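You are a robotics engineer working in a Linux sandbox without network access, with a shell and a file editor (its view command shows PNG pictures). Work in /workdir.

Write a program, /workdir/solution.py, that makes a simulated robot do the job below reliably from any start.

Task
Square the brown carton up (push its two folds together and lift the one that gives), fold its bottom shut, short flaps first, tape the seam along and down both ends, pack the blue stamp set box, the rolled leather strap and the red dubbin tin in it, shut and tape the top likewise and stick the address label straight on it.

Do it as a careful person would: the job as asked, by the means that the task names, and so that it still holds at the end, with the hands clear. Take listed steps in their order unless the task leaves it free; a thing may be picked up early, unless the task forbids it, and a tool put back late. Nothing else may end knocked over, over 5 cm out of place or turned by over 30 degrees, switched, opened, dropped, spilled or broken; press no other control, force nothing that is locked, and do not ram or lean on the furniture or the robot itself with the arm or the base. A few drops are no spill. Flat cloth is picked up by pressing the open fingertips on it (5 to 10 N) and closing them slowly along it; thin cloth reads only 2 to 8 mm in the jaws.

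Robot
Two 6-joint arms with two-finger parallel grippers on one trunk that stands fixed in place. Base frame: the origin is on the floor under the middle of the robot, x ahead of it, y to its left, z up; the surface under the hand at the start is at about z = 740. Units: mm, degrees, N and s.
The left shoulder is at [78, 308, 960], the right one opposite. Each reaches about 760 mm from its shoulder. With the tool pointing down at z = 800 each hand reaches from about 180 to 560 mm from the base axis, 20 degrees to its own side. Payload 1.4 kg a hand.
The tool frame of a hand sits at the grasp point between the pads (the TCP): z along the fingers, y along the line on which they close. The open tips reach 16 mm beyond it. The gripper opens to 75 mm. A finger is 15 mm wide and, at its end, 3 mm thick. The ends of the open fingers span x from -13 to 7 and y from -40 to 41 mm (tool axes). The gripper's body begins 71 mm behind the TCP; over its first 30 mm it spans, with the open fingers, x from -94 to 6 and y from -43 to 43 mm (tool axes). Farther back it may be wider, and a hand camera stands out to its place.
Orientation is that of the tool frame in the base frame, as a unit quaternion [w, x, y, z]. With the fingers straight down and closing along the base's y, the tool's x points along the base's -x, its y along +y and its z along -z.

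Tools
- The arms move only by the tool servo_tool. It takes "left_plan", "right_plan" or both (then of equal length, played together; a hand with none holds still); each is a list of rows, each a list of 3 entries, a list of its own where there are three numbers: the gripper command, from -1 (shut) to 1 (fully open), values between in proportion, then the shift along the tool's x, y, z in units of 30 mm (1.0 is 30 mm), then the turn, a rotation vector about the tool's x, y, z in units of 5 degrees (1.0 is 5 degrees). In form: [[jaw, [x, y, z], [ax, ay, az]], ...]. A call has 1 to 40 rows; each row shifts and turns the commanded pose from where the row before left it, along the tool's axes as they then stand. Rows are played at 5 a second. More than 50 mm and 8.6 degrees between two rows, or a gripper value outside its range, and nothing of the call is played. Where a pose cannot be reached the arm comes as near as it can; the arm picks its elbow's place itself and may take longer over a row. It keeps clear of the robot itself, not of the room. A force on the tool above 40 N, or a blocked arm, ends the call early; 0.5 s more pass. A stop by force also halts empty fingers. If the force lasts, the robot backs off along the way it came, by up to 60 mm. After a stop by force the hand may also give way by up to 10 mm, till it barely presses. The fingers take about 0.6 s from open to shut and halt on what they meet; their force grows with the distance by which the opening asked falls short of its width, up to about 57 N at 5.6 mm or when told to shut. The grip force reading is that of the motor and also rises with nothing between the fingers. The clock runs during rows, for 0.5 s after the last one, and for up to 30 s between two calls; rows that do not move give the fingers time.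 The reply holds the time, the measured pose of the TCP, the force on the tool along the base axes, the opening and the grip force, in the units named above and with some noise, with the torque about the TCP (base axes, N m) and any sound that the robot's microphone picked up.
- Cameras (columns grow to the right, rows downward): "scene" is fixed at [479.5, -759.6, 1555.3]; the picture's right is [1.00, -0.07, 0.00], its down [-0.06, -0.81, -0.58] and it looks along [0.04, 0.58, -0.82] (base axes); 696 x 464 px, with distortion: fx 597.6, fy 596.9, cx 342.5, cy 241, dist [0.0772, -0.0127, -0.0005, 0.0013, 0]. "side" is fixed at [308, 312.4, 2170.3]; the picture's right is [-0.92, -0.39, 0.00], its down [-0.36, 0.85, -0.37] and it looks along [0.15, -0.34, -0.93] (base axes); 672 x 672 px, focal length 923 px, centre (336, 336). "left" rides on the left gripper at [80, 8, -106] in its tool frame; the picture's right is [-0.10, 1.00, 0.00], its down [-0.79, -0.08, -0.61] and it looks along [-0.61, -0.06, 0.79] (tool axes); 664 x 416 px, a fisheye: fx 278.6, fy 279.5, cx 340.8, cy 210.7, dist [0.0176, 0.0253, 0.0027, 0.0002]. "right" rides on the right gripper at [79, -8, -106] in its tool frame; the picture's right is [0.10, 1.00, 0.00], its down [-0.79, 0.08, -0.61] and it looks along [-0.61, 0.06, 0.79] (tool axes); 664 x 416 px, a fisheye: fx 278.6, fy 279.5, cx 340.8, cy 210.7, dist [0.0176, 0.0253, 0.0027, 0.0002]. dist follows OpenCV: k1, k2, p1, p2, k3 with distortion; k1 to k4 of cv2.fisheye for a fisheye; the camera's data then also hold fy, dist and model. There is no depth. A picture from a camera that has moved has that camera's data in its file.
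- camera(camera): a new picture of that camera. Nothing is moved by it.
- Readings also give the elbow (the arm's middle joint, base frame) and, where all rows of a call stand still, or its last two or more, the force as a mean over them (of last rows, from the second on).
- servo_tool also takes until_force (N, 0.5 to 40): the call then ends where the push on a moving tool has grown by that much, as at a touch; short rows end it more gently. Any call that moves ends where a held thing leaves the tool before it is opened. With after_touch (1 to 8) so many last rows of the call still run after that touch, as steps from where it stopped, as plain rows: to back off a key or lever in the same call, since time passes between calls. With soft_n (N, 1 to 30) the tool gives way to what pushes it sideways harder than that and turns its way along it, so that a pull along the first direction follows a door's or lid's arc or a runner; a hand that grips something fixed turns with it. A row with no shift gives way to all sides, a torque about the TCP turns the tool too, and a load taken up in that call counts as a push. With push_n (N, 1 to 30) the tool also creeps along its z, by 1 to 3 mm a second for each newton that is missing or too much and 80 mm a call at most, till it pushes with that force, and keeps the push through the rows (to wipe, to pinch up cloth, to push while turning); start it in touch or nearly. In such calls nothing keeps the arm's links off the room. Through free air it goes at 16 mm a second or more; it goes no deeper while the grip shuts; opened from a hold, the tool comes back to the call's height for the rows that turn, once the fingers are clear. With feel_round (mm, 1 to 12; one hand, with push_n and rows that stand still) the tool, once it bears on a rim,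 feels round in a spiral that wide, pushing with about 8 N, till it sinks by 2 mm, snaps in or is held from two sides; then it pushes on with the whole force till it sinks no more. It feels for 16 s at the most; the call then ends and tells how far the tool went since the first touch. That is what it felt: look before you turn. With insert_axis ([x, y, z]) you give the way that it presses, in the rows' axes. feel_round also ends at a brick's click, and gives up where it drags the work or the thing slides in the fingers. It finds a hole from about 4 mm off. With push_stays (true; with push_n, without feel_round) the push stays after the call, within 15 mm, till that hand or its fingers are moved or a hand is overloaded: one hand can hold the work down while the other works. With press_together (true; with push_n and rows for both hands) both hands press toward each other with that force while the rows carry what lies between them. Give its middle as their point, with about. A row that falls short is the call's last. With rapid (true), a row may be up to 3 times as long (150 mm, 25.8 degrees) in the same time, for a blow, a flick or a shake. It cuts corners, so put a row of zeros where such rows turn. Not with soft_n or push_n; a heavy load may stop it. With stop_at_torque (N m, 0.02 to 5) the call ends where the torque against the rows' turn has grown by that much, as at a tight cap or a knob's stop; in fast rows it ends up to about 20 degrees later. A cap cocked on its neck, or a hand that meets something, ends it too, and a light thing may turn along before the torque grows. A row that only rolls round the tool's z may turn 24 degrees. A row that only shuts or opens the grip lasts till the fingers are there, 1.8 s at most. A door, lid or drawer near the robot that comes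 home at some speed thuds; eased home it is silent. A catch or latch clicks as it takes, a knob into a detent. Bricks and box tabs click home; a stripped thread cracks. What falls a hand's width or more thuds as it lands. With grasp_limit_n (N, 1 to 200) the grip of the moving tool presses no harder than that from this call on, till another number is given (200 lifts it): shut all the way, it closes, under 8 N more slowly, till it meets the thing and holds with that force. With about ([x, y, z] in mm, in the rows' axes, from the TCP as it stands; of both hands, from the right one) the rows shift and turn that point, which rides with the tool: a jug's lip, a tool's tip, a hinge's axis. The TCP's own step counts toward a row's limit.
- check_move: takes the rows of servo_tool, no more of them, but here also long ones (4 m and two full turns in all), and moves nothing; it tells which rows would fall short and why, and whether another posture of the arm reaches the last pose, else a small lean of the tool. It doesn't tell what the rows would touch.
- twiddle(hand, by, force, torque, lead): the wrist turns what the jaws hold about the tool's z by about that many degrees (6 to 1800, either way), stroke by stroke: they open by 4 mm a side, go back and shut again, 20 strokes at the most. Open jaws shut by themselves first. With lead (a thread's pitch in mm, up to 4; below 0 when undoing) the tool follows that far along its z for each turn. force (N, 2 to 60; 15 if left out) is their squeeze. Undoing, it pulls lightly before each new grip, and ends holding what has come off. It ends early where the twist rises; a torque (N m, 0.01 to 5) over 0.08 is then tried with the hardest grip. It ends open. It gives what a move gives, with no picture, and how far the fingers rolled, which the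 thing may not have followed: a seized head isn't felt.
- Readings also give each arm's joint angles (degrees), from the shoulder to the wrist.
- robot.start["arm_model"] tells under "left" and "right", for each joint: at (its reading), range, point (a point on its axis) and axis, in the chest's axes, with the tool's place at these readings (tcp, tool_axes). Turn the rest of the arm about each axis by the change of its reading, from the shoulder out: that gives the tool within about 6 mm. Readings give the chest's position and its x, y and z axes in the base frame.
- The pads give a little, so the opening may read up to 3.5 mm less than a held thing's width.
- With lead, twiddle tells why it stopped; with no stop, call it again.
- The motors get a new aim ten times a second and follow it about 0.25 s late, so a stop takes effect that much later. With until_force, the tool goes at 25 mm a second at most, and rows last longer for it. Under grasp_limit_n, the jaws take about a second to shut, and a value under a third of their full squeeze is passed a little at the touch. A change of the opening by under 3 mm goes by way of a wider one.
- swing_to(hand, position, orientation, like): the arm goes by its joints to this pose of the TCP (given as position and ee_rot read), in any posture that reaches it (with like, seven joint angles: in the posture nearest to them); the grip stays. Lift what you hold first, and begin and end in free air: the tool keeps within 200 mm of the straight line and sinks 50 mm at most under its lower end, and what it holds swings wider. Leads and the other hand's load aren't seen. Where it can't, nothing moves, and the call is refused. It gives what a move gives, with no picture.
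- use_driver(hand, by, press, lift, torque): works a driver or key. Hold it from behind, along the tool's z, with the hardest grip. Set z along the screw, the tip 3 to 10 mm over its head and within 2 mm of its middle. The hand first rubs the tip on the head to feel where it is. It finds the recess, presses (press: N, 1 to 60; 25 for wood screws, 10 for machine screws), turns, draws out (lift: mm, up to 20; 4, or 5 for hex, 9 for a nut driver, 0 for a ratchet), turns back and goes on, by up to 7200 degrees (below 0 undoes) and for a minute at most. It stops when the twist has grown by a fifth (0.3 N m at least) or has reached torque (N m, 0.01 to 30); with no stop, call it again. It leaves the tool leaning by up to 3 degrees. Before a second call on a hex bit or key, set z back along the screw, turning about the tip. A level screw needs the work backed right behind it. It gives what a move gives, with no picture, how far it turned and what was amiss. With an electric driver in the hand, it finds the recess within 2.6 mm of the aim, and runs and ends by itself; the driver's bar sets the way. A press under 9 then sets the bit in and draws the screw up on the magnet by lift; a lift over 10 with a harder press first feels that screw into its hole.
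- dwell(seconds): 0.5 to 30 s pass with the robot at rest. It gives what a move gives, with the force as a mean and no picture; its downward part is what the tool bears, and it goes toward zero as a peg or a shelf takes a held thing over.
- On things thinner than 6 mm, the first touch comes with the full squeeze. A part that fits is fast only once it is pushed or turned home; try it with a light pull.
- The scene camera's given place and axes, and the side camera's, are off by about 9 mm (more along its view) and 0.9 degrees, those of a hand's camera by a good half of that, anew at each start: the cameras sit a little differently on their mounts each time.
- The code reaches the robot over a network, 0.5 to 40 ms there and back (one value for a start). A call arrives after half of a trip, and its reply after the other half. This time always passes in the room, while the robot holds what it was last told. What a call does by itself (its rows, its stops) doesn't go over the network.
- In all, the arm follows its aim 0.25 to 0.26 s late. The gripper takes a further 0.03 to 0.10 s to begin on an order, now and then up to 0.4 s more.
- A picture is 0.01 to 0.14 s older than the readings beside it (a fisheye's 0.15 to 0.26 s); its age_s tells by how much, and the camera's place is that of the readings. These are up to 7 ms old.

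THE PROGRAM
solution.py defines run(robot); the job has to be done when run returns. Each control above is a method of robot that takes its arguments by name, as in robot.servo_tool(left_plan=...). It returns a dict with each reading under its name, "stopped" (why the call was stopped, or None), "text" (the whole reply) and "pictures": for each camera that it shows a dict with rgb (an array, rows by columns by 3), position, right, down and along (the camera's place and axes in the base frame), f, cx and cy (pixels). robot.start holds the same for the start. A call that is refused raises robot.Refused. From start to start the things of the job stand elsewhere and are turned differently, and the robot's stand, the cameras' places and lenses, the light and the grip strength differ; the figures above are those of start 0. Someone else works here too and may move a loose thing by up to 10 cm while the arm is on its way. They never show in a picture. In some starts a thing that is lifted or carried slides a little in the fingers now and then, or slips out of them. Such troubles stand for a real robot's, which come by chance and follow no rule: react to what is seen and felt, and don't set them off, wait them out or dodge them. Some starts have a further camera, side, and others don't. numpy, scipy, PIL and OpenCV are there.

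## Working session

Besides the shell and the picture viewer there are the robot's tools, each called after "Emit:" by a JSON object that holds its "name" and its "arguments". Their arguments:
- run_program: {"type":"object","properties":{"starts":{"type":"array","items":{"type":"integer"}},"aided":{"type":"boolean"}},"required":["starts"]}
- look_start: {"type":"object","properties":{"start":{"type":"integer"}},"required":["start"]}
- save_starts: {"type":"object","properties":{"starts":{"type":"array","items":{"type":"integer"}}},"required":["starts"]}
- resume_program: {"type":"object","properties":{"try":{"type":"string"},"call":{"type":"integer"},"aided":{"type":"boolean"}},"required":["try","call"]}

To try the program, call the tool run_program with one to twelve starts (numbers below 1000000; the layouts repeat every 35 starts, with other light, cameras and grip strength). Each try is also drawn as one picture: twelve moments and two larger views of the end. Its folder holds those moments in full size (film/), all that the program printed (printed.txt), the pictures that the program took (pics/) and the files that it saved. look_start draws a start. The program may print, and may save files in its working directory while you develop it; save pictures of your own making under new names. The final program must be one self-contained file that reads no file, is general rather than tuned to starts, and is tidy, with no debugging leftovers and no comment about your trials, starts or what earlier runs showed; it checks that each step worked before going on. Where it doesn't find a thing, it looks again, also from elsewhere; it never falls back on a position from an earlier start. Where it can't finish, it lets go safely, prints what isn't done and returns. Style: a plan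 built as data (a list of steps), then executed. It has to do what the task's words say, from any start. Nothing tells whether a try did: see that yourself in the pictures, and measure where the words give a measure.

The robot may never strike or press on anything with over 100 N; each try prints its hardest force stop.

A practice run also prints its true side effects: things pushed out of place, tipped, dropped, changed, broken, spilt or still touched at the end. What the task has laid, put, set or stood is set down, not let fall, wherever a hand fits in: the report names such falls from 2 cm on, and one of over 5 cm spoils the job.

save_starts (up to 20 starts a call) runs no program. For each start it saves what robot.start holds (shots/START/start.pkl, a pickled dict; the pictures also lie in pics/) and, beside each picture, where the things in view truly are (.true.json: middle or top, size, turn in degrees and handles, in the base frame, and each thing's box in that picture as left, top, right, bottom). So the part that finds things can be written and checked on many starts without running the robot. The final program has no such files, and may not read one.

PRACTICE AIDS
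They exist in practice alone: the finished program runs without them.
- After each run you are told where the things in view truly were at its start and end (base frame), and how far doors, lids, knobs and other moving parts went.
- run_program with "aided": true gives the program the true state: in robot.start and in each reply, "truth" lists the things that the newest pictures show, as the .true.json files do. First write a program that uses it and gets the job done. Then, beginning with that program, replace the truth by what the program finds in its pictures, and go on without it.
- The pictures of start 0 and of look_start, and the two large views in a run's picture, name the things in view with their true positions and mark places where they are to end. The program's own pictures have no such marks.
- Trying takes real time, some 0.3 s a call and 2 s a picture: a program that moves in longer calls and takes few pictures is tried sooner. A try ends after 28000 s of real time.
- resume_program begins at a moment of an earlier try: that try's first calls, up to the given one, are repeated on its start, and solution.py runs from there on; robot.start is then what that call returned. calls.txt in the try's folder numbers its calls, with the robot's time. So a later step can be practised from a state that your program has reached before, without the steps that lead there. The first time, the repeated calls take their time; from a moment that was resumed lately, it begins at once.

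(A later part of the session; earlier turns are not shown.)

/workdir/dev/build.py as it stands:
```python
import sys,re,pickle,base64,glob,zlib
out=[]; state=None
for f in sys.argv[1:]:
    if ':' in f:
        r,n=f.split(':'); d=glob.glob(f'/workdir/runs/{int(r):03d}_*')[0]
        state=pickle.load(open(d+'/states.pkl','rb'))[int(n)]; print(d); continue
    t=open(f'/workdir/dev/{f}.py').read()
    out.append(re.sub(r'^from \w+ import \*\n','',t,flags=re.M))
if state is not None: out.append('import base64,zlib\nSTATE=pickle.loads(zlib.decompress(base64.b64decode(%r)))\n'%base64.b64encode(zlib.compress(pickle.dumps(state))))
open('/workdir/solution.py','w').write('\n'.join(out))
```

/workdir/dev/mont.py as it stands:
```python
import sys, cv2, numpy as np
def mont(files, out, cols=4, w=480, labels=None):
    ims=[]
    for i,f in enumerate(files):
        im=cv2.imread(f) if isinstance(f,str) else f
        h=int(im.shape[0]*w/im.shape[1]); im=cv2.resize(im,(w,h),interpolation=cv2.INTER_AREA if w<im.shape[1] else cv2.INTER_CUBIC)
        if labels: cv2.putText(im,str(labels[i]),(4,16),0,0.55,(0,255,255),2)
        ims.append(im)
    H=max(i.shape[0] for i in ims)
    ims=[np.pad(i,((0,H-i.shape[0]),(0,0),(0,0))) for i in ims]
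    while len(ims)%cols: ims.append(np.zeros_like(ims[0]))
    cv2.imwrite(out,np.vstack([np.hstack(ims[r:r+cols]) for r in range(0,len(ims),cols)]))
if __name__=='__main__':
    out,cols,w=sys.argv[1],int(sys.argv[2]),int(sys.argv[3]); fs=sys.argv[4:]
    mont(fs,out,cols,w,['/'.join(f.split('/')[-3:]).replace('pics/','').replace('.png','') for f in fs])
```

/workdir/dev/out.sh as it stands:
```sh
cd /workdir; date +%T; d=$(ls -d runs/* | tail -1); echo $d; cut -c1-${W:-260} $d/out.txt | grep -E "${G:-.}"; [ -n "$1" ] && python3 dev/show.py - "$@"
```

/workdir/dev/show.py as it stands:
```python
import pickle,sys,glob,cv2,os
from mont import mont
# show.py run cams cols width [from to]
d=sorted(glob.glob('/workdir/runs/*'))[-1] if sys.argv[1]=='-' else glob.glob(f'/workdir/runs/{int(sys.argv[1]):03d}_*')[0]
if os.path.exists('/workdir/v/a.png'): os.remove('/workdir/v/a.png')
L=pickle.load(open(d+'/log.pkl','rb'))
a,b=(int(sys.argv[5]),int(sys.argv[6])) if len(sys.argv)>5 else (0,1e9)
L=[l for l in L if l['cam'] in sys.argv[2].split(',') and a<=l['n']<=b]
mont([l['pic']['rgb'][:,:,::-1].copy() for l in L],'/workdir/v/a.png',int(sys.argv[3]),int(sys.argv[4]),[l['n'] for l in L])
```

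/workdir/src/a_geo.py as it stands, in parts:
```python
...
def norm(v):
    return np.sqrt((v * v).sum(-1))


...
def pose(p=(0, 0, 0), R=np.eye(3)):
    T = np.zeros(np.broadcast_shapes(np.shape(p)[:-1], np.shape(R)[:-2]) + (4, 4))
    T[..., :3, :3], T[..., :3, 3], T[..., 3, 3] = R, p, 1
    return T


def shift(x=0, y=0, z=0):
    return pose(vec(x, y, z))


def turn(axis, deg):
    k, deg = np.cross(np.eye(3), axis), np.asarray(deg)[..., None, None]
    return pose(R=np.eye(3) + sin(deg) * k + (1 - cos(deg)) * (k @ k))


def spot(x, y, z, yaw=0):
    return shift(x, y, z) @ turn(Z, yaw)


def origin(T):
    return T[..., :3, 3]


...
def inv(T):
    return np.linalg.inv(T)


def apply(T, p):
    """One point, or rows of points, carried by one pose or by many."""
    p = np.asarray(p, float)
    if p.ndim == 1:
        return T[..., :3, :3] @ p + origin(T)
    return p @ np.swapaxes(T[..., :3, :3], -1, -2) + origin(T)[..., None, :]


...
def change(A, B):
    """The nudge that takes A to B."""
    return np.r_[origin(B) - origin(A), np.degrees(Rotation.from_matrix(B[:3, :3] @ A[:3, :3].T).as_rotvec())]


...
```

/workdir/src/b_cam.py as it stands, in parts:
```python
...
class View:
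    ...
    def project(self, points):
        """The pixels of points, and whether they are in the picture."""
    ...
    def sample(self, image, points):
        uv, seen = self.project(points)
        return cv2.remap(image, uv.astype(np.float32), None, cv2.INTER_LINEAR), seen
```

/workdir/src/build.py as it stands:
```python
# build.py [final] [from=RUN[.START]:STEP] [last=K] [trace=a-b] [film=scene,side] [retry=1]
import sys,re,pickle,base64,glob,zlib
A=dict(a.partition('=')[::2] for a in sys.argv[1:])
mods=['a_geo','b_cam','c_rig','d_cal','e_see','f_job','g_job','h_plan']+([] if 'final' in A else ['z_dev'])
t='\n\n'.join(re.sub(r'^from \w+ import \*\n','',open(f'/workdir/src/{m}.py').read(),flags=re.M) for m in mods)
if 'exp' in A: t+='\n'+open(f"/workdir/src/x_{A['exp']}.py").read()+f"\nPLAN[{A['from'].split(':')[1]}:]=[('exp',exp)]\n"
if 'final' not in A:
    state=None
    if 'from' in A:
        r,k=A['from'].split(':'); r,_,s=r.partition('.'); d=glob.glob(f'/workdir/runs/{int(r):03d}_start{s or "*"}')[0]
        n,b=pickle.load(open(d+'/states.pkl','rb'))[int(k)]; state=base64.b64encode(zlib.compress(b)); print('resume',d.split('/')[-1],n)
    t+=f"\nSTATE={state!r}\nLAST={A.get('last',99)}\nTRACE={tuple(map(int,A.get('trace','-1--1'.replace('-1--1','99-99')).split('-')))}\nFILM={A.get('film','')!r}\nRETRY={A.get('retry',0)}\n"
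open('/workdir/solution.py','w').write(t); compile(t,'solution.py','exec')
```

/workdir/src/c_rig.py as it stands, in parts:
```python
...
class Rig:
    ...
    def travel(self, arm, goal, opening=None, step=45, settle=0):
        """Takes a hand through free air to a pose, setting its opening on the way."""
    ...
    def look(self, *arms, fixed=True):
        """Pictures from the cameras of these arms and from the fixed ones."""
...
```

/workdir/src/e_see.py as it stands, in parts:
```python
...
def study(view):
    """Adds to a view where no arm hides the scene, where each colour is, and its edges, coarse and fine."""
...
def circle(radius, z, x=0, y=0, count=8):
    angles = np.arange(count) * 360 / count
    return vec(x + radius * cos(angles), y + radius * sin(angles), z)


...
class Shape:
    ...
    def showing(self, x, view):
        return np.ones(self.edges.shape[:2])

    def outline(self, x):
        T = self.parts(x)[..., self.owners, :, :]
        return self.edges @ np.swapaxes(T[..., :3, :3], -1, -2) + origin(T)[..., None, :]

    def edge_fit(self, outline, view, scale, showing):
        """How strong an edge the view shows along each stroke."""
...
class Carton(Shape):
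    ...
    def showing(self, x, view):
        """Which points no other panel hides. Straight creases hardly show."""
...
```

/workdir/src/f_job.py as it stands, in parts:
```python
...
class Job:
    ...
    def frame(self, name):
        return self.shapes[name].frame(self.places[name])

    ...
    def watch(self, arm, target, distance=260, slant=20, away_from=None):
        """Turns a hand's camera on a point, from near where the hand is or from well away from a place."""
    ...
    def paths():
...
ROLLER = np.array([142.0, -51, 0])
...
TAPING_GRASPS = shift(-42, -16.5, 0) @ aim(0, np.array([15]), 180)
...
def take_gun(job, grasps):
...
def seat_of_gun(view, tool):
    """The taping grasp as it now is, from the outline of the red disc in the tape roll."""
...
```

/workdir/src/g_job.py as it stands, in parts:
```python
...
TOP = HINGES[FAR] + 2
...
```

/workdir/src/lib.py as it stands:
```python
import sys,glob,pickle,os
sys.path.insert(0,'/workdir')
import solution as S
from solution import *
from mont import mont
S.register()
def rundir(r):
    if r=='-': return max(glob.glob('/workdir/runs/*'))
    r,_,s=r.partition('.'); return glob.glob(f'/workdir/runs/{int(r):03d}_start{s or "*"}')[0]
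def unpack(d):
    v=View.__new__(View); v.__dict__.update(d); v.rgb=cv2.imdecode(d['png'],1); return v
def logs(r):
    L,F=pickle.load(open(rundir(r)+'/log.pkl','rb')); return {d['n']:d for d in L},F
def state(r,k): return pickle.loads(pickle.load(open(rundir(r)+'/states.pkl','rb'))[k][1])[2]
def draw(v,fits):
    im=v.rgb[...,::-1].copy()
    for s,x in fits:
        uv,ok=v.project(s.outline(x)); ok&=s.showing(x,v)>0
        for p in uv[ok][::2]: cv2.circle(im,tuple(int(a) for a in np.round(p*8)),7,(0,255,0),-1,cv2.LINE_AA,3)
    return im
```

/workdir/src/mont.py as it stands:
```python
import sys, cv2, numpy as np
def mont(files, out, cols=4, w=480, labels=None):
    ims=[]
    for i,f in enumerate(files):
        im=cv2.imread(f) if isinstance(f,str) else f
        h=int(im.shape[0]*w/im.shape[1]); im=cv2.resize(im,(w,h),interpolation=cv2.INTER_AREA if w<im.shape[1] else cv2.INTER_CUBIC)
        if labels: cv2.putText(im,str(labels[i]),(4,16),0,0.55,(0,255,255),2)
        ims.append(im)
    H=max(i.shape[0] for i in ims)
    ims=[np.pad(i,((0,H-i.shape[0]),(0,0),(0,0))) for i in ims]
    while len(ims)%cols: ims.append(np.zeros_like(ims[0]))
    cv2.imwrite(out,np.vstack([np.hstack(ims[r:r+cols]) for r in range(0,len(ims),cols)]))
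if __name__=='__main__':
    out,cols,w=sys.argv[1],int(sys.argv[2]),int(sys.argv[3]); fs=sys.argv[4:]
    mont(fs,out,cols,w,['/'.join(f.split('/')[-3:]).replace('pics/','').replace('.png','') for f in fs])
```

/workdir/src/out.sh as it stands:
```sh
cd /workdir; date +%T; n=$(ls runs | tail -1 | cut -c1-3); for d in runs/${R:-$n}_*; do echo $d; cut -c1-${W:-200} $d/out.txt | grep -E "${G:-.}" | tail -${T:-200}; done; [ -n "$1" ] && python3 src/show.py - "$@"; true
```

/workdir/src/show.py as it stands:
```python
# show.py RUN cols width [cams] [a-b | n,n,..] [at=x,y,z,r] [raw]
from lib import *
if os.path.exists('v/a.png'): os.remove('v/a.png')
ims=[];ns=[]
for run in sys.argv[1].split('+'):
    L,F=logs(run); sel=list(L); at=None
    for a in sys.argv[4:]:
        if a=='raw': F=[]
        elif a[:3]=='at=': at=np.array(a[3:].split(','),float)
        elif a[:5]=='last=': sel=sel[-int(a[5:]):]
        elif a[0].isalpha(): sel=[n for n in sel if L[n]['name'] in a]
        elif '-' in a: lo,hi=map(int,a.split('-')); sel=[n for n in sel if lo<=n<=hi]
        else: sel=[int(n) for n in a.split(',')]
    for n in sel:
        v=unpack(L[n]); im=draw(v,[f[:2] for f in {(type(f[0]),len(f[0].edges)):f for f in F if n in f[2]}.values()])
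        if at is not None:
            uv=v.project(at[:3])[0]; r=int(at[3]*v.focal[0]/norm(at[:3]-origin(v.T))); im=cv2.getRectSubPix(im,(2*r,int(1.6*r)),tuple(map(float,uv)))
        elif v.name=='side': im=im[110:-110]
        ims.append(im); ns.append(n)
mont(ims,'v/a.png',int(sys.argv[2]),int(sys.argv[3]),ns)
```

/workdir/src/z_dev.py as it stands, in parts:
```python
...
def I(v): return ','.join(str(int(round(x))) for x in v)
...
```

Emit:
{"name": "resume_program", "arguments": {"try": "048_start3", "call": 49, "aided": true}}

```text
start 3: the program ran to its end; ended at 152 s after 72 calls; force stops 0; side effects: none; picture: runs/049_start3/film.png
truly, at the start (base frame, mm): brown carton middle [524.0, -115.0, 742.0], turned -85.0 degrees; blue stamp set box middle [529.0, 175.0, 762.0], turned -90.0 degrees; brown carton inside top [479.0, -118.0, 828.0], turned -85.0 degrees; rolled leather strap middle [441.0, 218.0, 760.0], turned -90.0 degrees; red dubbin tin middle [441.0, 132.0, 764.0], turned -90.0 degrees; address label middle [645.0, 162.0, 815.0], turned -94.0 degrees; brown carton left bottom flap middle [431.0, -87.0, 749.0], turned to 0.0 degrees (shut 90.0, open 0.0); brown carton front bottom flap middle [430.0, -122.0, 742.0], turned to 0.0 degrees (shut 90.0, open 0.0); brown carton back bottom flap middle [444.0, -291.0, 752.0], turned to 0.0 degrees (shut 90.0, open 0.0); brown carton left wall middle [521.0, -80.0, 749.0], turned to 2.0 degrees (shut 90.0, open 0.0); brown carton back wall middle [537.0, -284.0, 752.0], turned to 178.0 degrees (shut 90.0, open 0.0); brown carton left top flap middle [611.0, -73.0, 749.0], turned to 0.0 degrees (shut 90.0, open 0.0); brown carton front top flap middle [617.0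, -107.0, 742.0], turned to 0.0 degrees (shut 90.0, open 0.0); brown carton back top flap middle [631.0, -277.0, 752.0], turned to 0.0 degrees (shut 90.0, open 0.0); prize tray middle [483.0, 175.0, 746.0], turned -90.0 degrees
truly, at the end (base frame, mm): brown carton middle [467.0, -132.0, 742.0], turned -81.0 degrees; blue stamp set box middle [529.0, 175.0, 762.0], turned -90.0 degrees; brown carton inside top [423.0, -139.0, 828.0], turned -81.0 degrees; rolled leather strap middle [441.0, 218.0, 760.0], turned -90.0 degrees; red dubbin tin middle [441.0, 132.0, 764.0], turned -90.0 degrees; address label middle [645.0, 162.0, 815.0], turned -94.0 degrees; brown carton back bottom flap middle [398.0, -291.0, 832.0], turned to 0.0 degrees (shut 90.0, open 0.0); brown carton left bottom flap middle [371.0, -99.0, 789.0], turned to 0.1 degrees (shut 90.0, open 0.0); brown carton right bottom flap middle [409.0, -338.0, 785.0], turned to 0.0 degrees (shut 90.0, open 0.0); brown carton back wall middle [490.0, -276.0, 832.0], turned to 149.4 degrees (shut 90.0, open 0.0); brown carton front bottom flap middle [375.0, -147.0, 742.0], turned to 0.7 degrees (shut 90.0, open 0.0); brown carton right wall middle [498.0, -324.0, 785.0], turned to 30.6 degrees (shut 90.0, open 0.0); brown carton left wall middle [460.0, -85.0, 789.0], turned to 30.6 degrees (shut 90.0, open 0.0); brown carton back top flap middle [583.0, -262.0, 832.0], turned to 0.0 degrees (shut 90.0, open 0.0); brown carton right top flap middle [587.0, -309.0, 785.0], turned to -0.0 degrees (shut 90.0, open 0.0); brown carton left top flap middle [549.0, -71.0, 789.0], turned to 0.2 degrees (shut 90.0, open 0.0)
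truly, parts that move: brown carton left bottom flap turns from 90 (shut) to 0 (open) degrees: 0 at the start, 0 to 0.1 on the way, 0.1 at the end; brown carton front bottom flap turns from 90 (shut) to 0 (open) degrees: 0 at the start, 0 to 0.7 on the way, 0.7 at the end; brown carton back bottom flap turns from 90 (shut) to 0 (open) degrees: 0 at the start, 0 to 0 on the way, 0 at the end; brown carton left wall turns from 90 (shut) to 0 (open) degrees: 2 at the start, 2 to 95.4 on the way, 30.6 at the end; brown carton back wall turns from 90 (shut) to 0 (open) degrees: 178 at the start, 84.6 to 178 on the way, 149.4 at the end; brown carton left top flap turns from 90 (shut) to 0 (open) degrees: 0 at the start, 0 to 0.2 on the way, 0.2 at the end; brown carton front top flap turns from 90 (shut) to 0 (open) degrees: 0 at the start, 0 to 0.8 on the way, 0.8 at the end; brown carton back top flap turns from 90 (shut) to 0 (open) degrees: 0 at the start, 0 to 0 on the way, 0 at the end
```

```bash
cd /workdir && T=22 W=150 G="push_f|go|lean" sh src/out.sh 4 330 scene 72-92 at=490,-200,830,290 raw
```

```text
23:01:17
runs/049_start3
    57 push_fold l e-1,2,-1,0,0,0 F-4,1,0 w0/37 r e0,0,0,0,0,0 F0,0,1 w0/37 | 524,-115,742 y-85 t0
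    60 push_fold l e1,0,1,0,-1,-1 F-3,2,1 w0/37 r e0,0,0,0,0,1 F-1,0,0 w0/36 | 524,-115,742 y-85 t0
    64 go l e-5,1,-2,0,2,1 F-4,2,1 w0/36 r e0,2,-1,0,0,0 F0,-1,0 w0/36 | 524,-114,742 y-85 t0
    66 go l e-6,1,-3,1,2,1 F-4,15,10 w0/36 r e2,4,1,0,0,0 F2,-19,1 w0/36 | 524,-113,742 y-85 t0 lw=3
    68 go l e-7,2,-4,1,2,1 F-3,15,10 w0/36 r e0,5,0,1,0,0 F2,-19,0 w0/36 | 523,-111,742 y-85 t0 lw=9
    70 go l e-7,2,-3,1,2,1 F3,7,10 w0/37 r e0,6,3,2,0,1 F1,-7,-1 w0/37 | 524,-111,742 y-85 t0 lw=10
    72 go l e-7,2,-3,1,2,2 F-4,7,7 w0/36 r e1,4,1,1,0,0 F3,-6,2 w0/36 | 524,-112,742 y-85 t0 lw=43
    74 go l e-6,2,-2,1,2,2 F-4,6,4 w0/36 r e1,3,2,1,0,0 F0,-3,0 w0/37 | 524,-113,742 y-85 t0 lw=61
    76 go l e-3,2,-2,0,1,0 F1,0,-2 w0/37 r e-1,5,0,1,0,0 F5,-3,1 w0/37 | 485,-227,746 y-71 t1 lw=94
    78 push_fold r e-4,4,-3,1,1,1 F-2,-1,-1 w0/36 | 485,-229,745 y-72 t2 lw=95
    80 push_fold l e0,1,-1,0,0,0 F2,-1,0 w0/37 | 467,-132,742 y-81 t0 lw=30
    82 lean_over r e-12,5,-7,1,3,0 F2,1,0 w0/36 | 467,-132,742 y-81 t0 lw=30
    85 lean_over r e-1,0,-3,0,0,0 F-4,0,-2 w0/37 | 467,-132,742 y-81 t0 lw=30
    87 lean_over r e-4,2,-1,0,1,0 F3,0,2 w0/37 | 467,-132,742 y-81 t0 lw=30
```

View /workdir/v/a.png

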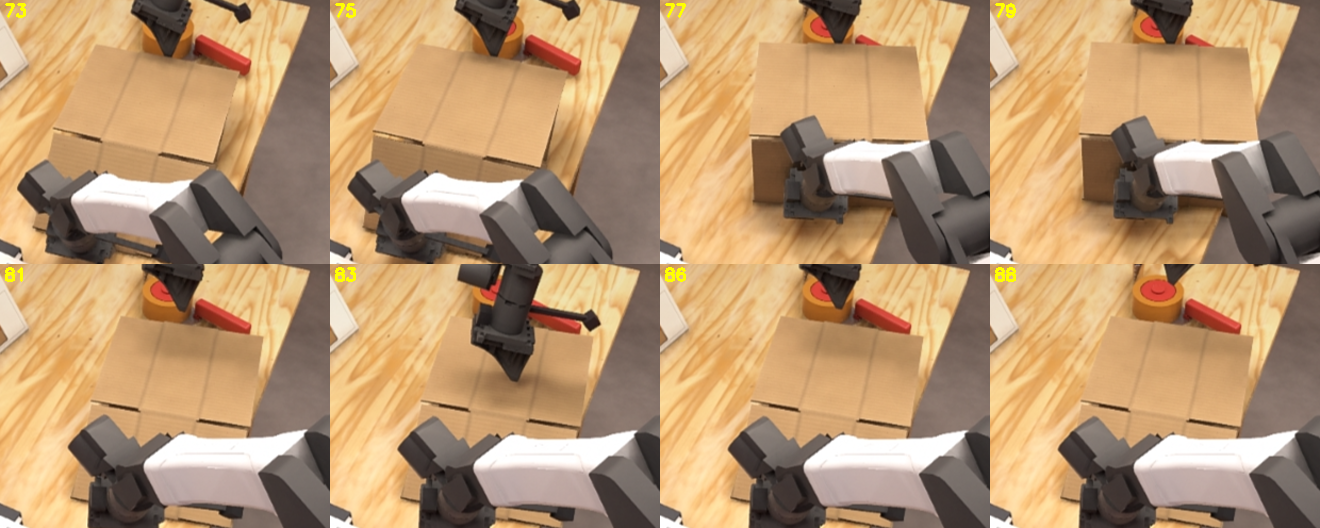

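```bash
cd /workdir && ls runs/048_start21; grep -v heard runs/048_start21/out.txt | cut -c1-170 | tail -n +17 | head -16; echo;  grep -v heard runs/048_start10/out.txt | cut -c1-150 | tail -n +27 | head -42
```

```text
calls.txt
film
film.png
log.pkl
out.txt
pics
printed.txt
solution.py
states.pkl
  see 131 carton 472,-241,27,1,0,0,1,1 ev 69  | 396,-284,876 y-64 t90
  see 163 carton 480,-244,31,0,23,90,90,90 ev 48  | 403,-289,876 y-59 t90 babf=22 ftf=3 lw=87
DONE 4 fold the bottom shut call 171 t=248
  see 176 carton 479,-241,31,0,90,90,90,90 ev 52  | 402,-290,876 y-59 t90 ftf=3 lw=87
  see 181 tape gun 413,-573,43 ev 89,98 
  see 186 tape gun 413,-573,42 ev 94,98 
Could not tape the bottom: the tape gun sits askew.
Could not free the right hand: the move was stopped: stopped in row 1 (right hand): the held thing left the tool; the commanded pose is now the measured one.
  see 200 carton 476,-234,31,0,90,90,90,90 ev 47  | 400,-283,876 y-59 t90 babf=77 fbf=78 ftf=2 lw=87
Could not tape the bottom: the right hand has no room to work.
  see 207 carton 476,-234,31,0,90,90,90,90 ev 46  | 400,-283,876 y-59 t90 babf=76 fbf=78 ftf=2 lw=87
Could not tape the bottom: the right hand has no room to work.
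  see 214 carton 476,-234,31,0,90,90,90,90 ev 45  | 400,-282,876 y-59 t90 babf=76 fbf=77 ftf=2 lw=87
Could not tape the bottom: the right hand has no room to work.
  see 221 carton 476,-234,32,0,90,90,90,90 ev 46  | 400,-282,876 y-59 t90 babf=76 fbf=77 ftf=2 lw=87
Could not tape the bottom: the right hand has no room to work.

  see 246 carton 464,-273,7,-3,2,0,0,1 ev 68 16  | 464,-268,915 y-83 t180 lw=87
DONE 6 lay the carton on its side call 247 t=382
  see 254 carton 463,-273,7,-3,2,0,0,2 ev 67  | 464,-268,915 y-83 t180 lw=87
  see 271 carton 472,-272,28,-2,3,2,1,1 ev 23 55  | 547,-229,792 y-61 t90 lw=87
DONE 7 stand the carton upright call 272 t=422
  see 278 stamp set box 479,223,0 ev 86,97 
  see 297 stamp set box 356,-41,0 ev 71,96 
DONE 8 pack the stamp set box call 310 t=485
  see 316 leather strap 391,266,0 ev 89,88 
Could not pack the leather strap: the move was stopped: stopped in row 6 (left hand): the held thing left the tool; the commanded pose is now the meas
  see 330 leather strap 397,269,1 ev 94,97 
  see 336 leather strap 397,268,1 ev 78,96 
Could not pack the leather strap: the move was stopped: stopped in row 6 (left hand): the held thing left the tool; the commanded pose is now the meas
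  see 350 leather strap 407,268,1 ev 94,97 
  see 356 leather strap 407,267,1 ev 89,87 
  see 375 leather strap 352,-78,120 ev 53,94 
DONE 9 pack the leather strap call 389 t=603
  see 395 dubbin tin 393,182,0 ev 91,89 
Could not pack the dubbin tin: the move was stopped: stopped in row 11 (left hand): the held thing left the tool; the commanded pose is now the measur
  see 410 dubbin tin 331,-47,-28 ev 5,11 NO
  see 410 dubbin tin 399,25,0 ev 84,92 
  see 416 dubbin tin 398,24,0 ev 88,92 
Could not pack the dubbin tin: the dubbin tin has not come down in its place.
  see 445 dubbin tin 400,24,0 ev 83,92 
DONE 10 pack the dubbin tin call 458 t=723
  see 465 carton 479,-275,31,-3,0,1,4,2 ev 50  | 552,-226,792 y-58 t90 lw=87
  see 497 carton 499,-265,39,0,22,90,90,90 ev 42  | 569,-210,792 y-51 t90 ftf=20
DONE 11 fold the top shut call 505 t=786
  see 510 carton 499,-264,38,0,90,90,90,90 ev 56  | 569,-210,792 y-51 t90
  see 515 tape gun 408,-566,42 ev 80,94 
  held 523 [-0.8 -0.3  0.8  0.   0.3  0. ]
DONE 12 tape the top call 553 t=871
  see 560 carton 504,-270,39,-1,90,88,90,88 ev 35 NO | 572,-215,792 y-50 t90
  see 560 carton 504,-271,39,-1,90,86,91,92 ev 38 NO | 572,-215,792 y-50 t90
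  see 567 carton 505,-270,40,0,90,90,89,88 ev 34 NO | 572,-215,792 y-50 t90
  see 567 carton 505,-270,40,-1,90,90,91,87 ev 35 NO | 572,-215,792 y-50 t90
  see 574 carton 504,-273,40,-2,94,91,91,89 ev 35 NO | 572,-215,792 y-50 t90
  see 574 carton 505,-274,40,-2,87,93,92,91 ev 40 NO | 572,-215,792 y-50 t90
  see 581 carton 504,-270,39,-1,90,87,90,89 ev 35 NO | 572,-215,792 y-50 t90
  see 581 carton 504,-270,39,-1,90,87,90,91 ev 36 NO | 572,-215,792 y-50 t90
Could not stick the label on: the carton is nowhere to be seen.
  see 592 carton 505,-271,39,-1,94,93,89,91 ev 43  | 572,-215,792 y-50 t90
```

```bash
cd /workdir && python3 src/show.py 48.21 3 440 179,184,194,198,199,200 raw; sed -n 186,197p runs/048_start21/calls.txt | tr '\n' ';'; grep -n heard runs/048_start21/out.txt | head; grep -n "heard" runs/048_start10/out.txt | grep -v rip | cut -c1-80;  grep -n "heard" runs/048_start0/out.txt | grep -v rip | cut -c1-80
```

```text
186 259.1 s camera;187 261.4 s servo_tool;188 262.1 s servo_tool;189 263.8 s servo_tool;190 265.4 s servo_tool;191 271.0 s servo_tool;192 272.1 s dwell;193 272.1 s camera;194 274.0 s dwell;195 274.7 s servo_tool;196 277.3 s servo_tool;197 278.4 s dwell;31:    212 heard snap
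71:    543 heard snap
30:    204 heard snapTraceback (most recent call last):
  File "/workdir/src/show.py", line 15, in <module>
    v=unpack(L[n]); im=draw(v,[f[:2] for f in {(type(f[0]),len(f[0].edges)):f for f in F if n in f[2]}.values()])
             ~^^^
KeyError: 194
```

View /workdir/v/a.png

```text
The path /workdir/v/a.png does not exist. Please provide a valid path.
```

```bash
cd /workdir && python3 src/show.py 48.21 3 440 179,184,193,198,199,200 raw
```

```text
(no output)
```

View /workdir/v/a.png

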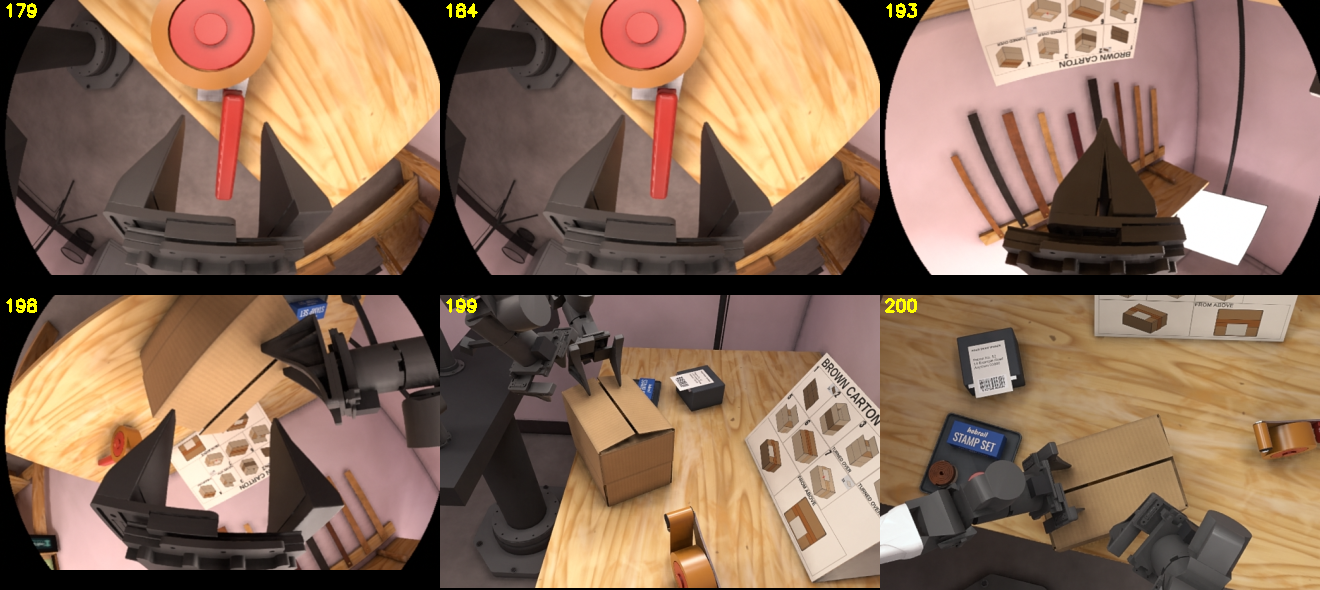

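```bash
cd /workdir && python3 src/build.py from=48.21:5 last=5 trace=5-5
```

```text
resume 048_start21 171
```

Emit:
{"name": "resume_program", "arguments": {"try": "048_start21", "call": 171, "aided": true}}

```text
start 21: the program ran to its end; ended at 274 s after 27 calls; force stops 0; side effects: prize carton back bottom is still touched; prize carton front bottom is still touched; picture: runs/050_start21/film.png
truly, at the start (base frame, mm): brown carton middle [530.0, -219.0, 742.0], turned -101.0 degrees; blue stamp set box middle [521.0, 53.0, 762.0], turned -93.0 degrees; brown carton inside top [486.0, -210.0, 828.0], turned -101.0 degrees; rolled leather strap middle [436.0, 101.0, 760.0], turned -93.0 degrees; red dubbin tin middle [431.0, 15.0, 764.0], turned -93.0 degrees; address label middle [665.0, 54.0, 815.0], turned -65.0 degrees; brown carton front bottom flap middle [438.0, -201.0, 742.0], turned to 0.0 degrees (shut 90.0, open 0.0); brown carton left bottom flap middle [448.0, -167.0, 749.0], turned to 0.0 degrees (shut 90.0, open 0.0); brown carton back bottom flap middle [406.0, -368.0, 752.0], turned to 0.0 degrees (shut 90.0, open 0.0); brown carton right bottom flap middle [403.0, -403.0, 745.0], turned to -0.0 degrees (shut 90.0, open 0.0); brown carton left wall middle [537.0, -184.0, 749.0], turned to 2.0 degrees (shut 90.0, open 0.0); brown carton back wall middle [498.0, -386.0, 752.0], turned to 178.0 degrees (shut 90.0, open 0.0); brown carton right wall middle [491.0, -420.0, 745.0], turned to 2.0 degrees (shut 90.0, open 0.0); brown carton left top flap middle [625.0, -201.0, 749.0], turned to 0.0 degrees (shut 90.0, open 0.0); brown carton front top flap middle [622.0, -236.0, 742.0], turned to 0.0 degrees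 (shut 90.0, open 0.0); brown carton back top flap middle [590.0, -403.0, 752.0], turned to 0.0 degrees (shut 90.0, open 0.0)
truly, at the end (base frame, mm): brown carton middle [400.0, -284.0, 876.0], turned -59.0 degrees; blue stamp set box middle [521.0, 53.0, 762.0], turned -93.0 degrees; brown carton inside top [474.0, -239.0, 921.0], turned -59.0 degrees; rolled leather strap middle [436.0, 101.0, 760.0], turned -93.0 degrees; red dubbin tin middle [431.0, 15.0, 764.0], turned -93.0 degrees; address label middle [665.0, 54.0, 815.0], turned -65.0 degrees; brown carton left bottom flap middle [434.0, -175.0, 923.0], turned to 89.9 degrees (shut 90.0, open 0.0); brown carton left wall middle [413.0, -138.0, 876.0], turned to 87.7 degrees (shut 90.0, open 0.0); brown carton front bottom flap middle [437.0, -262.0, 927.0], turned to 90.2 degrees (shut 90.0, open 0.0); brown carton back bottom flap middle [515.0, -222.0, 927.0], turned to 90.2 degrees (shut 90.0, open 0.0); brown carton back wall middle [552.0, -200.0, 876.0], turned to 92.3 degrees (shut 90.0, open 0.0); brown carton right bottom flap middle [518.0, -309.0, 923.0], turned to 89.9 degrees (shut 90.0, open 0.0); brown carton left top flap middle [414.0, -138.0, 786.0], turned to 0.0 degrees (shut 90.0, open 0.0); brown carton front top flap middle [402.0, -283.0, 783.0], turned to 2.7 degrees (shut 90.0, open 0.0); brown carton back top flap middle [553.0, -200.0, 783.0], turned to -0.4 degrees (shut 90.0, open 0.0); brown carton right wall middle [539.0, -346.0, 876.0], turned to 87.7 degrees (shut 90.0, open 0.0)
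truly, parts that move: brown carton front bottom flap turns from 90 (shut) to 0 (open) degrees: 0 at the start, 0 to 90.3 on the way, 90.2 at the end; brown carton left bottom flap turns from 90 (shut) to 0 (open) degrees: 0 at the start, 0 to 95 on the way, 89.9 at the end; brown carton back bottom flap turns from 90 (shut) to 0 (open) degrees: 0 at the start, 0 to 90.3 on the way, 90.2 at the end; brown carton right bottom flap turns from 90 (shut) to 0 (open) degrees: -0 at the start, -0 to 100.9 on the way, 89.9 at the end; brown carton left wall turns from 90 (shut) to 0 (open) degrees: 2 at the start, 2 to 135 on the way, 87.7 at the end; brown carton back wall turns from 90 (shut) to 0 (open) degrees: 178 at the start, 45 to 178 on the way, 92.3 at the end; brown carton right wall turns from 90 (shut) to 0 (open) degrees: 2 at the start, 2 to 135 on the way, 87.7 at the end; brown carton left top flap turns from 90 (shut) to 0 (open) degrees: 0 at the start, 0 to 0 on the way, 0 at the end
```

```bash
cd /workdir && W=130 sh src/out.sh | grep -v heard | head -24
```

```text
23:06:50
runs/050_start21
  see 176 carton 479,-241,31,0,90,90,90,90 ev 52  | 402,-290,876 y-59 t90 ftf=3 lw=87
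  see 181 tape gun 413,-573,43 ev 89,98 
  see 186 tape gun 413,-572,43 ev 92,98 
    187 take_gun r e-2,1,0,0,1,0 F0,0,0 w60/0
    189 take_gun r e1,0,-1,0,0,0 F1,-2,5 w22/60
    190 take_gun r e-1,-1,-2,0,0,0 F1,0,-5 w22/60
FAIL 193 Failed('the tape gun sits askew') ['tape_seam:1315', 'check_gun:1186', 'seat2:1622', 'seat_of_gun:1180', 'require:23']
```

```bash
cd /workdir && cat > src/x_slip.py <<'E'
def exp(job):
    rig,right=job.rig,job.right
    job.watch(right, origin(job.frame('carton')), 330, 45)
    take_gun(job, TAPING_GRASPS)
    box, grasp = job.frame('carton'), job.grasp[right]
    gun = box @ shift(0, -165, TOP -55) @ turn(X, 15) @ turn(Y, -90) @ turn(Z, 180) @ pose(-ROLLER)
    play=rig.play
    def play2(paths,*a,**k):
        p=paths[right]
        for i in range(0,len(p),4):
            play({right:p[i:i+4]},*a,**k); print(rig.robot.t, I(origin(right.here)), right.width)
            seat_of_gun(rig.look(right,fixed=False)[0],right.here)
    rig.play=play2
    seat_of_gun(rig.look(right,fixed=False)[0],right.here)
    try: rig.travel(right, gun@grasp, step=30)
    finally: del rig.play
E
python3 src/build.py from=48.21:5 last=5 exp=slip
```

```text
resume 048_start21 171
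```

Emit:
{"name": "resume_program", "arguments": {"try": "048_start21", "call": 171, "aided": true}}

```text
start 21: the program ran to its end; ended at 281 s after 37 calls; force stops 0; side effects: prize carton back bottom is still touched; prize carton front bottom is still touched; prize tape gun is still touched; picture: runs/051_start21/film.png
truly, at the start (base frame, mm): brown carton middle [530.0, -219.0, 742.0], turned -101.0 degrees; blue stamp set box middle [521.0, 53.0, 762.0], turned -93.0 degrees; brown carton inside top [486.0, -210.0, 828.0], turned -101.0 degrees; rolled leather strap middle [436.0, 101.0, 760.0], turned -93.0 degrees; red dubbin tin middle [431.0, 15.0, 764.0], turned -93.0 degrees; address label middle [665.0, 54.0, 815.0], turned -65.0 degrees; brown carton front bottom flap middle [438.0, -201.0, 742.0], turned to 0.0 degrees (shut 90.0, open 0.0); brown carton left bottom flap middle [448.0, -167.0, 749.0], turned to 0.0 degrees (shut 90.0, open 0.0); brown carton back bottom flap middle [406.0, -368.0, 752.0], turned to 0.0 degrees (shut 90.0, open 0.0); brown carton right bottom flap middle [403.0, -403.0, 745.0], turned to -0.0 degrees (shut 90.0, open 0.0); brown carton left wall middle [537.0, -184.0, 749.0], turned to 2.0 degrees (shut 90.0, open 0.0); brown carton back wall middle [498.0, -386.0, 752.0], turned to 178.0 degrees (shut 90.0, open 0.0); brown carton right wall middle [491.0, -420.0, 745.0], turned to 2.0 degrees (shut 90.0, open 0.0); brown carton left top flap middle [625.0, -201.0, 749.0], turned to 0.0 degrees (shut 90.0, open 0.0); brown carton front top flap middle [622.0, -236.0, 742.0], turned to 0.0 degrees (shut 90.0, open 0.0); brown carton back top flap middle [590.0, -403.0, 752.0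], turned to 0.0 degrees (shut 90.0, open 0.0)
truly, at the end (base frame, mm): brown carton middle [403.0, -289.0, 876.0], turned -59.0 degrees; blue stamp set box middle [521.0, 53.0, 762.0], turned -93.0 degrees; brown carton inside top [477.0, -245.0, 921.0], turned -59.0 degrees; rolled leather strap middle [436.0, 101.0, 760.0], turned -93.0 degrees; red dubbin tin middle [431.0, 15.0, 764.0], turned -93.0 degrees; address label middle [665.0, 54.0, 815.0], turned -65.0 degrees; brown carton left bottom flap middle [437.0, -181.0, 923.0], turned to 90.0 degrees (shut 90.0, open 0.0); red tape gun middle [607.0, -468.0, 998.0], turned 121.0 degrees; brown carton left wall middle [417.0, -143.0, 876.0], turned to 87.7 degrees (shut 90.0, open 0.0); brown carton front bottom flap middle [440.0, -267.0, 927.0], turned to 90.3 degrees (shut 90.0, open 0.0); brown carton back bottom flap middle [518.0, -228.0, 927.0], turned to 90.3 degrees (shut 90.0, open 0.0); brown carton back wall middle [555.0, -206.0, 876.0], turned to 92.3 degrees (shut 90.0, open 0.0); brown carton left top flap middle [417.0, -143.0, 786.0], turned to -0.0 degrees (shut 90.0, open 0.0); brown carton right bottom flap middle [521.0, -315.0, 923.0], turned to 90.0 degrees (shut 90.0, open 0.0); brown carton front top flap middle [405.0, -288.0, 783.0], turned to 3.1 degrees (shut 90.0, open 0.0); brown carton back top flap middle [556.0, -206.0, 783.0], turned to -0.3 degrees (shut 90.0, open 0.0)
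truly, parts that move: brown carton front bottom flap turns from 90 (shut) to 0 (open) degrees: 0 at the start, 0 to 90.3 on the way, 90.3 at the end; brown carton left bottom flap turns from 90 (shut) to 0 (open) degrees: 0 at the start, 0 to 90 on the way, 90 at the end; brown carton back bottom flap turns from 90 (shut) to 0 (open) degrees: 0 at the start, 0 to 90.3 on the way, 90.3 at the end; brown carton right bottom flap turns from 90 (shut) to 0 (open) degrees: -0 at the start, -0 to 90 on the way, 90 at the end; brown carton left wall turns from 90 (shut) to 0 (open) degrees: 2 at the start, 2 to 87.7 on the way, 87.7 at the end; brown carton back wall turns from 90 (shut) to 0 (open) degrees: 178 at the start, 92.3 to 178 on the way, 92.3 at the end; brown carton right wall turns from 90 (shut) to 0 (open) degrees: 2 at the start, 2 to 87.7 on the way, 87.7 at the end; brown carton left top flap turns from 90 (shut) to 0 (open) degrees: 0 at the start, 0 to 0 on the way, -0 at the end
```

```bash
cd /workdir && W=170 sh src/out.sh | grep -v heard | head -24
```

```text
23:08:29
runs/051_start21
  see 177 tape gun 413,-573,43 ev 93,98 
  see 182 tape gun 413,-573,42 ev 96,98 
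  held 189 [-1.7 -0.6 -0.6  0.  -1.2  0. ]
266.5 454,-628,866 21.6
  held 192 [-1.7 -1.3  0.1  0.  -0.8  0. ]
269.0 508,-630,929 21.6
  held 195 [-1.5 -1.  -0.1  0.  -1.3  0. ]
271.5 553,-618,1005 21.6
  held 198 [-1.5 -1.6 -0.2  0.  -1.7  0. ]
274.2 586,-587,1068 21.6
  held 201 [-1.5 -1.5  0.3  0.  -1.7  0. ]
276.7 601,-520,1056 21.6
  held 204 [-0.6 -1.5  0.9  0.  -0.6  0. ]
279.2 607,-456,1045 21.6
  held 207 [-0.7 -1.6  0.3  0.  -0.5  0. ]
DONE 5 exp call 208 t=281
```

```bash
cd /workdir && cat > src/t1.py <<'E'
from lib import *
for r,ks in (('48.10',(7,8,9,10,11,13)),('48.0',(9,10,11))):
  for k in ks:
    j=state(r,k); print(r,k,*[(a.name[0],I(change(a.goal,a.here)),'trim',I(a.trim*10)) for a in j.rig.arms])
L,F=logs('48.21')
for n in (186,193,198,205): print(n,L[n]['arms'][:2,:3].round(1).tolist())
L,F=logs('48.10')
s,x,ns,e=[f for f in F if 560 in f[2]][0]
ims=[]
for n in ns:
    v=study(unpack(L[n])); o=s.outline(x[None]); sh=s.showing(x,v); plain=(np.multiply(*v.sample(v.open,o[0]))*sh).mean(-1)>0.8
    f=s.edge_fit(o,v,1,sh)[0]; uv=v.project(o[0])[0]; c=v.project(np.r_[x[:2],800])[0]; r=int(190*v.focal[0]/norm(np.r_[x[:2],800]-origin(v.T)))
    im=cv2.resize(cv2.getRectSubPix(v.rgb[...,::-1].copy(),(2*r,2*r),tuple(map(float,c))),(400,400)); k=200/r
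    for p,g in zip(uv[plain],f[plain]): cv2.circle(im,tuple(((p.mean(0)-c)*k+200).astype(int).tolist()),2,(0,255,0) if g>.6 else (0,0,255),-1)
    ims.append(im)
mont(ims,'v/a.png',4,340,ns)
E
python3 src/t1.py
```

```text
48.10 7 ('l', '0,1,1,0,0,1', 'trim', '0,0,0,0,0,0') ('r', '-3,2,1,0,0,0', 'trim', '0,0,0,0,0,0')
48.10 8 ('l', '-1,2,1,0,0,-1', 'trim', '0,0,0,0,0,0') ('r', '-2,1,0,0,1,0', 'trim', '0,0,0,0,0,0')
48.10 9 ('l', '2,-1,2,0,0,0', 'trim', '0,0,0,0,0,0') ('r', '-1,3,1,0,0,1', 'trim', '0,0,0,-1,1,-1')
48.10 10 ('l', '-2,-3,-1,-1,0,1', 'trim', '0,0,0,0,0,0') ('r', '-1,2,0,0,1,0', 'trim', '0,-1,2,-4,-1,-3')
48.10 11 ('l', '-1,0,-3,0,-1,0', 'trim', '0,0,0,0,0,0') ('r', '1,-1,-1,0,1,0', 'trim', '1,-2,2,-2,0,-3')
48.10 13 ('l', '0,0,4,0,1,0', 'trim', '0,0,0,0,0,0') ('r', '-7,0,0,0,1,-1', 'trim', '4,6,-10,1,4,-4')
48.0 9 ('l', '-1,1,-2,0,0,0', 'trim', '0,0,0,0,0,0') ('r', '-1,1,-2,0,0,1', 'trim', '0,0,-1,1,1,-1')
48.0 10 ('l', '-1,1,-2,0,-1,0', 'trim', '0,0,0,0,0,0') ('r', '0,3,-1,0,0,0', 'trim', '0,-1,1,0,0,-1')
48.0 11 ('l', '-1,0,-5,0,0,1', 'trim', '0,0,0,0,0,0') ('r', '-1,-1,0,0,0,1', 'trim', '0,0,0,1,0,-1')
186 [[470.7, -159.6, 935.6], [406.5, -198.4, 935.8]]
193 [[470.8, -159.7, 935.7], [406.6, -198.5, 935.9]]
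198 [[478.3, -168.9, 953.7], [414.2, -207.8, 953.2]]
205 [[478.1, -169.1, 954.0], [413.9, -207.9, 953.5]]
```

View /workdir/v/a.png

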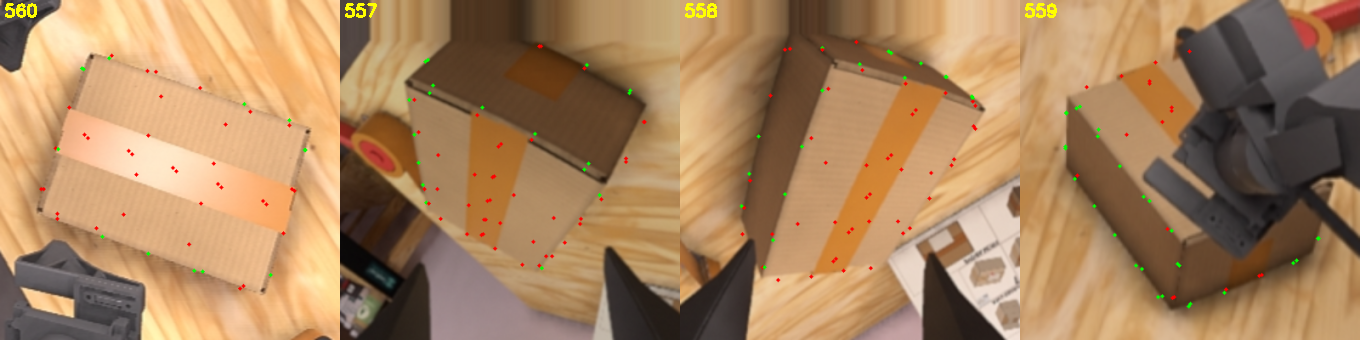

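```bash
cd /workdir && cat > src/t1.py <<'E'
from lib import *
for r in ('48.10','48.0'):
  L,F=logs(r); last=None
  for n,d in L.items():
    t=d['truth']
    if n>275 and d['name']=='scene' and 'brown carton' in t:
        c=t['brown carton']; B=spot(*c['centre'][:2],0,c['yaw']+90)@shift(-87)
        s=' '.join(f"{k.split()[-1]} {I(apply(inv(B),np.array(v['centre'],float)))} t{v.get('tilt')}" for k,v in sorted(t.items()) if k.split()[-1] in('box','tin','strap'))
        if s!=last: print(n,s)
        last=s
E
python3 src/t1.py; sed -n 416,442p runs/048_start10/calls.txt | cut -d' ' -f1,2,4 | cut -c1-14 | tr '\n' ';'; python3 src/show.py 48.10 4 340 414,443,461,465 raw
```

```text
277 box 248,430,762 t0 tin 150,435,764 t0 strap 192,510,760 t0
296 box 15,260,758 t0 tin 150,435,764 t0 strap 192,510,760 t0
315 box 43,-4,765 t0 tin 150,435,764 t0 strap 192,510,760 t0
329 box 43,-4,765 t0 tin 150,435,764 t0 strap 197,508,760 t0
349 box 43,-4,765 t0 tin 150,435,764 t0 strap 206,503,760 t0
374 box 43,-4,765 t0 tin 150,435,764 t0 strap -2,224,756 t0
394 box 43,-4,765 t0 tin 150,435,764 t0 strap -37,-25,762 t5
409 box 43,-4,765 t0 tin 81,296,760 t0 strap -37,-25,762 t5
444 box 45,-4,765 t0 tin 83,295,760 t0 strap -37,-25,762 t5
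464 box 44,-4,765 t0 tin -37,27,777 t39 strap -39,-31,762 t6
496 box 44,-2,765 t0 tin -40,29,777 t39 strap -38,-27,762 t6
509 box 44,-2,765 t0
514 
287 box 0,199,758 t0 tin 70,314,764 t0 strap 107,391,760 t0
307 box 41,-7,765 t0 tin 70,314,764 t0 strap 107,391,760 t0
327 box 41,-7,765 t0 tin 70,314,764 t0 strap -36,-26,762 t5
340 box 41,-7,765 t0 tin 78,317,764 t0 strap -36,-26,762 t5
368 box 41,-7,765 t0 tin -36,22,766 t5 strap -36,-31,762 t6
416 645.7 came;417 647.3 serv;418 648.1 serv;419 649.4 serv;420 650.1 serv;421 653.5 serv;422 655.2 serv;423 661.7 serv;424 662.4 serv;425 665.4 serv;426 666.1 serv;427 667.9 serv;428 670.8 serv;429 672.4 dwel;430 673.5 serv;431 680.1 serv;432 680.9 serv;433 682.0 serv;434 682.8 serv;435 684.5 serv;436 686.5 serv;437 688.2 serv;438 689.7 dwel;439 691.7 serv;440 692.6 serv;441 693.9 serv;442 694.9 dwel;Traceback (most recent call last):
  File "/workdir/src/show.py", line 15, in <module>
    v=unpack(L[n]); im=draw(v,[f[:2] for f in {(type(f[0]),len(f[0].edges)):f for f in F if n in f[2]}.values()])
             ~^^^
KeyError: 461
```

View /workdir/v/a.png

```text
The path /workdir/v/a.png does not exist. Please provide a valid path.
```

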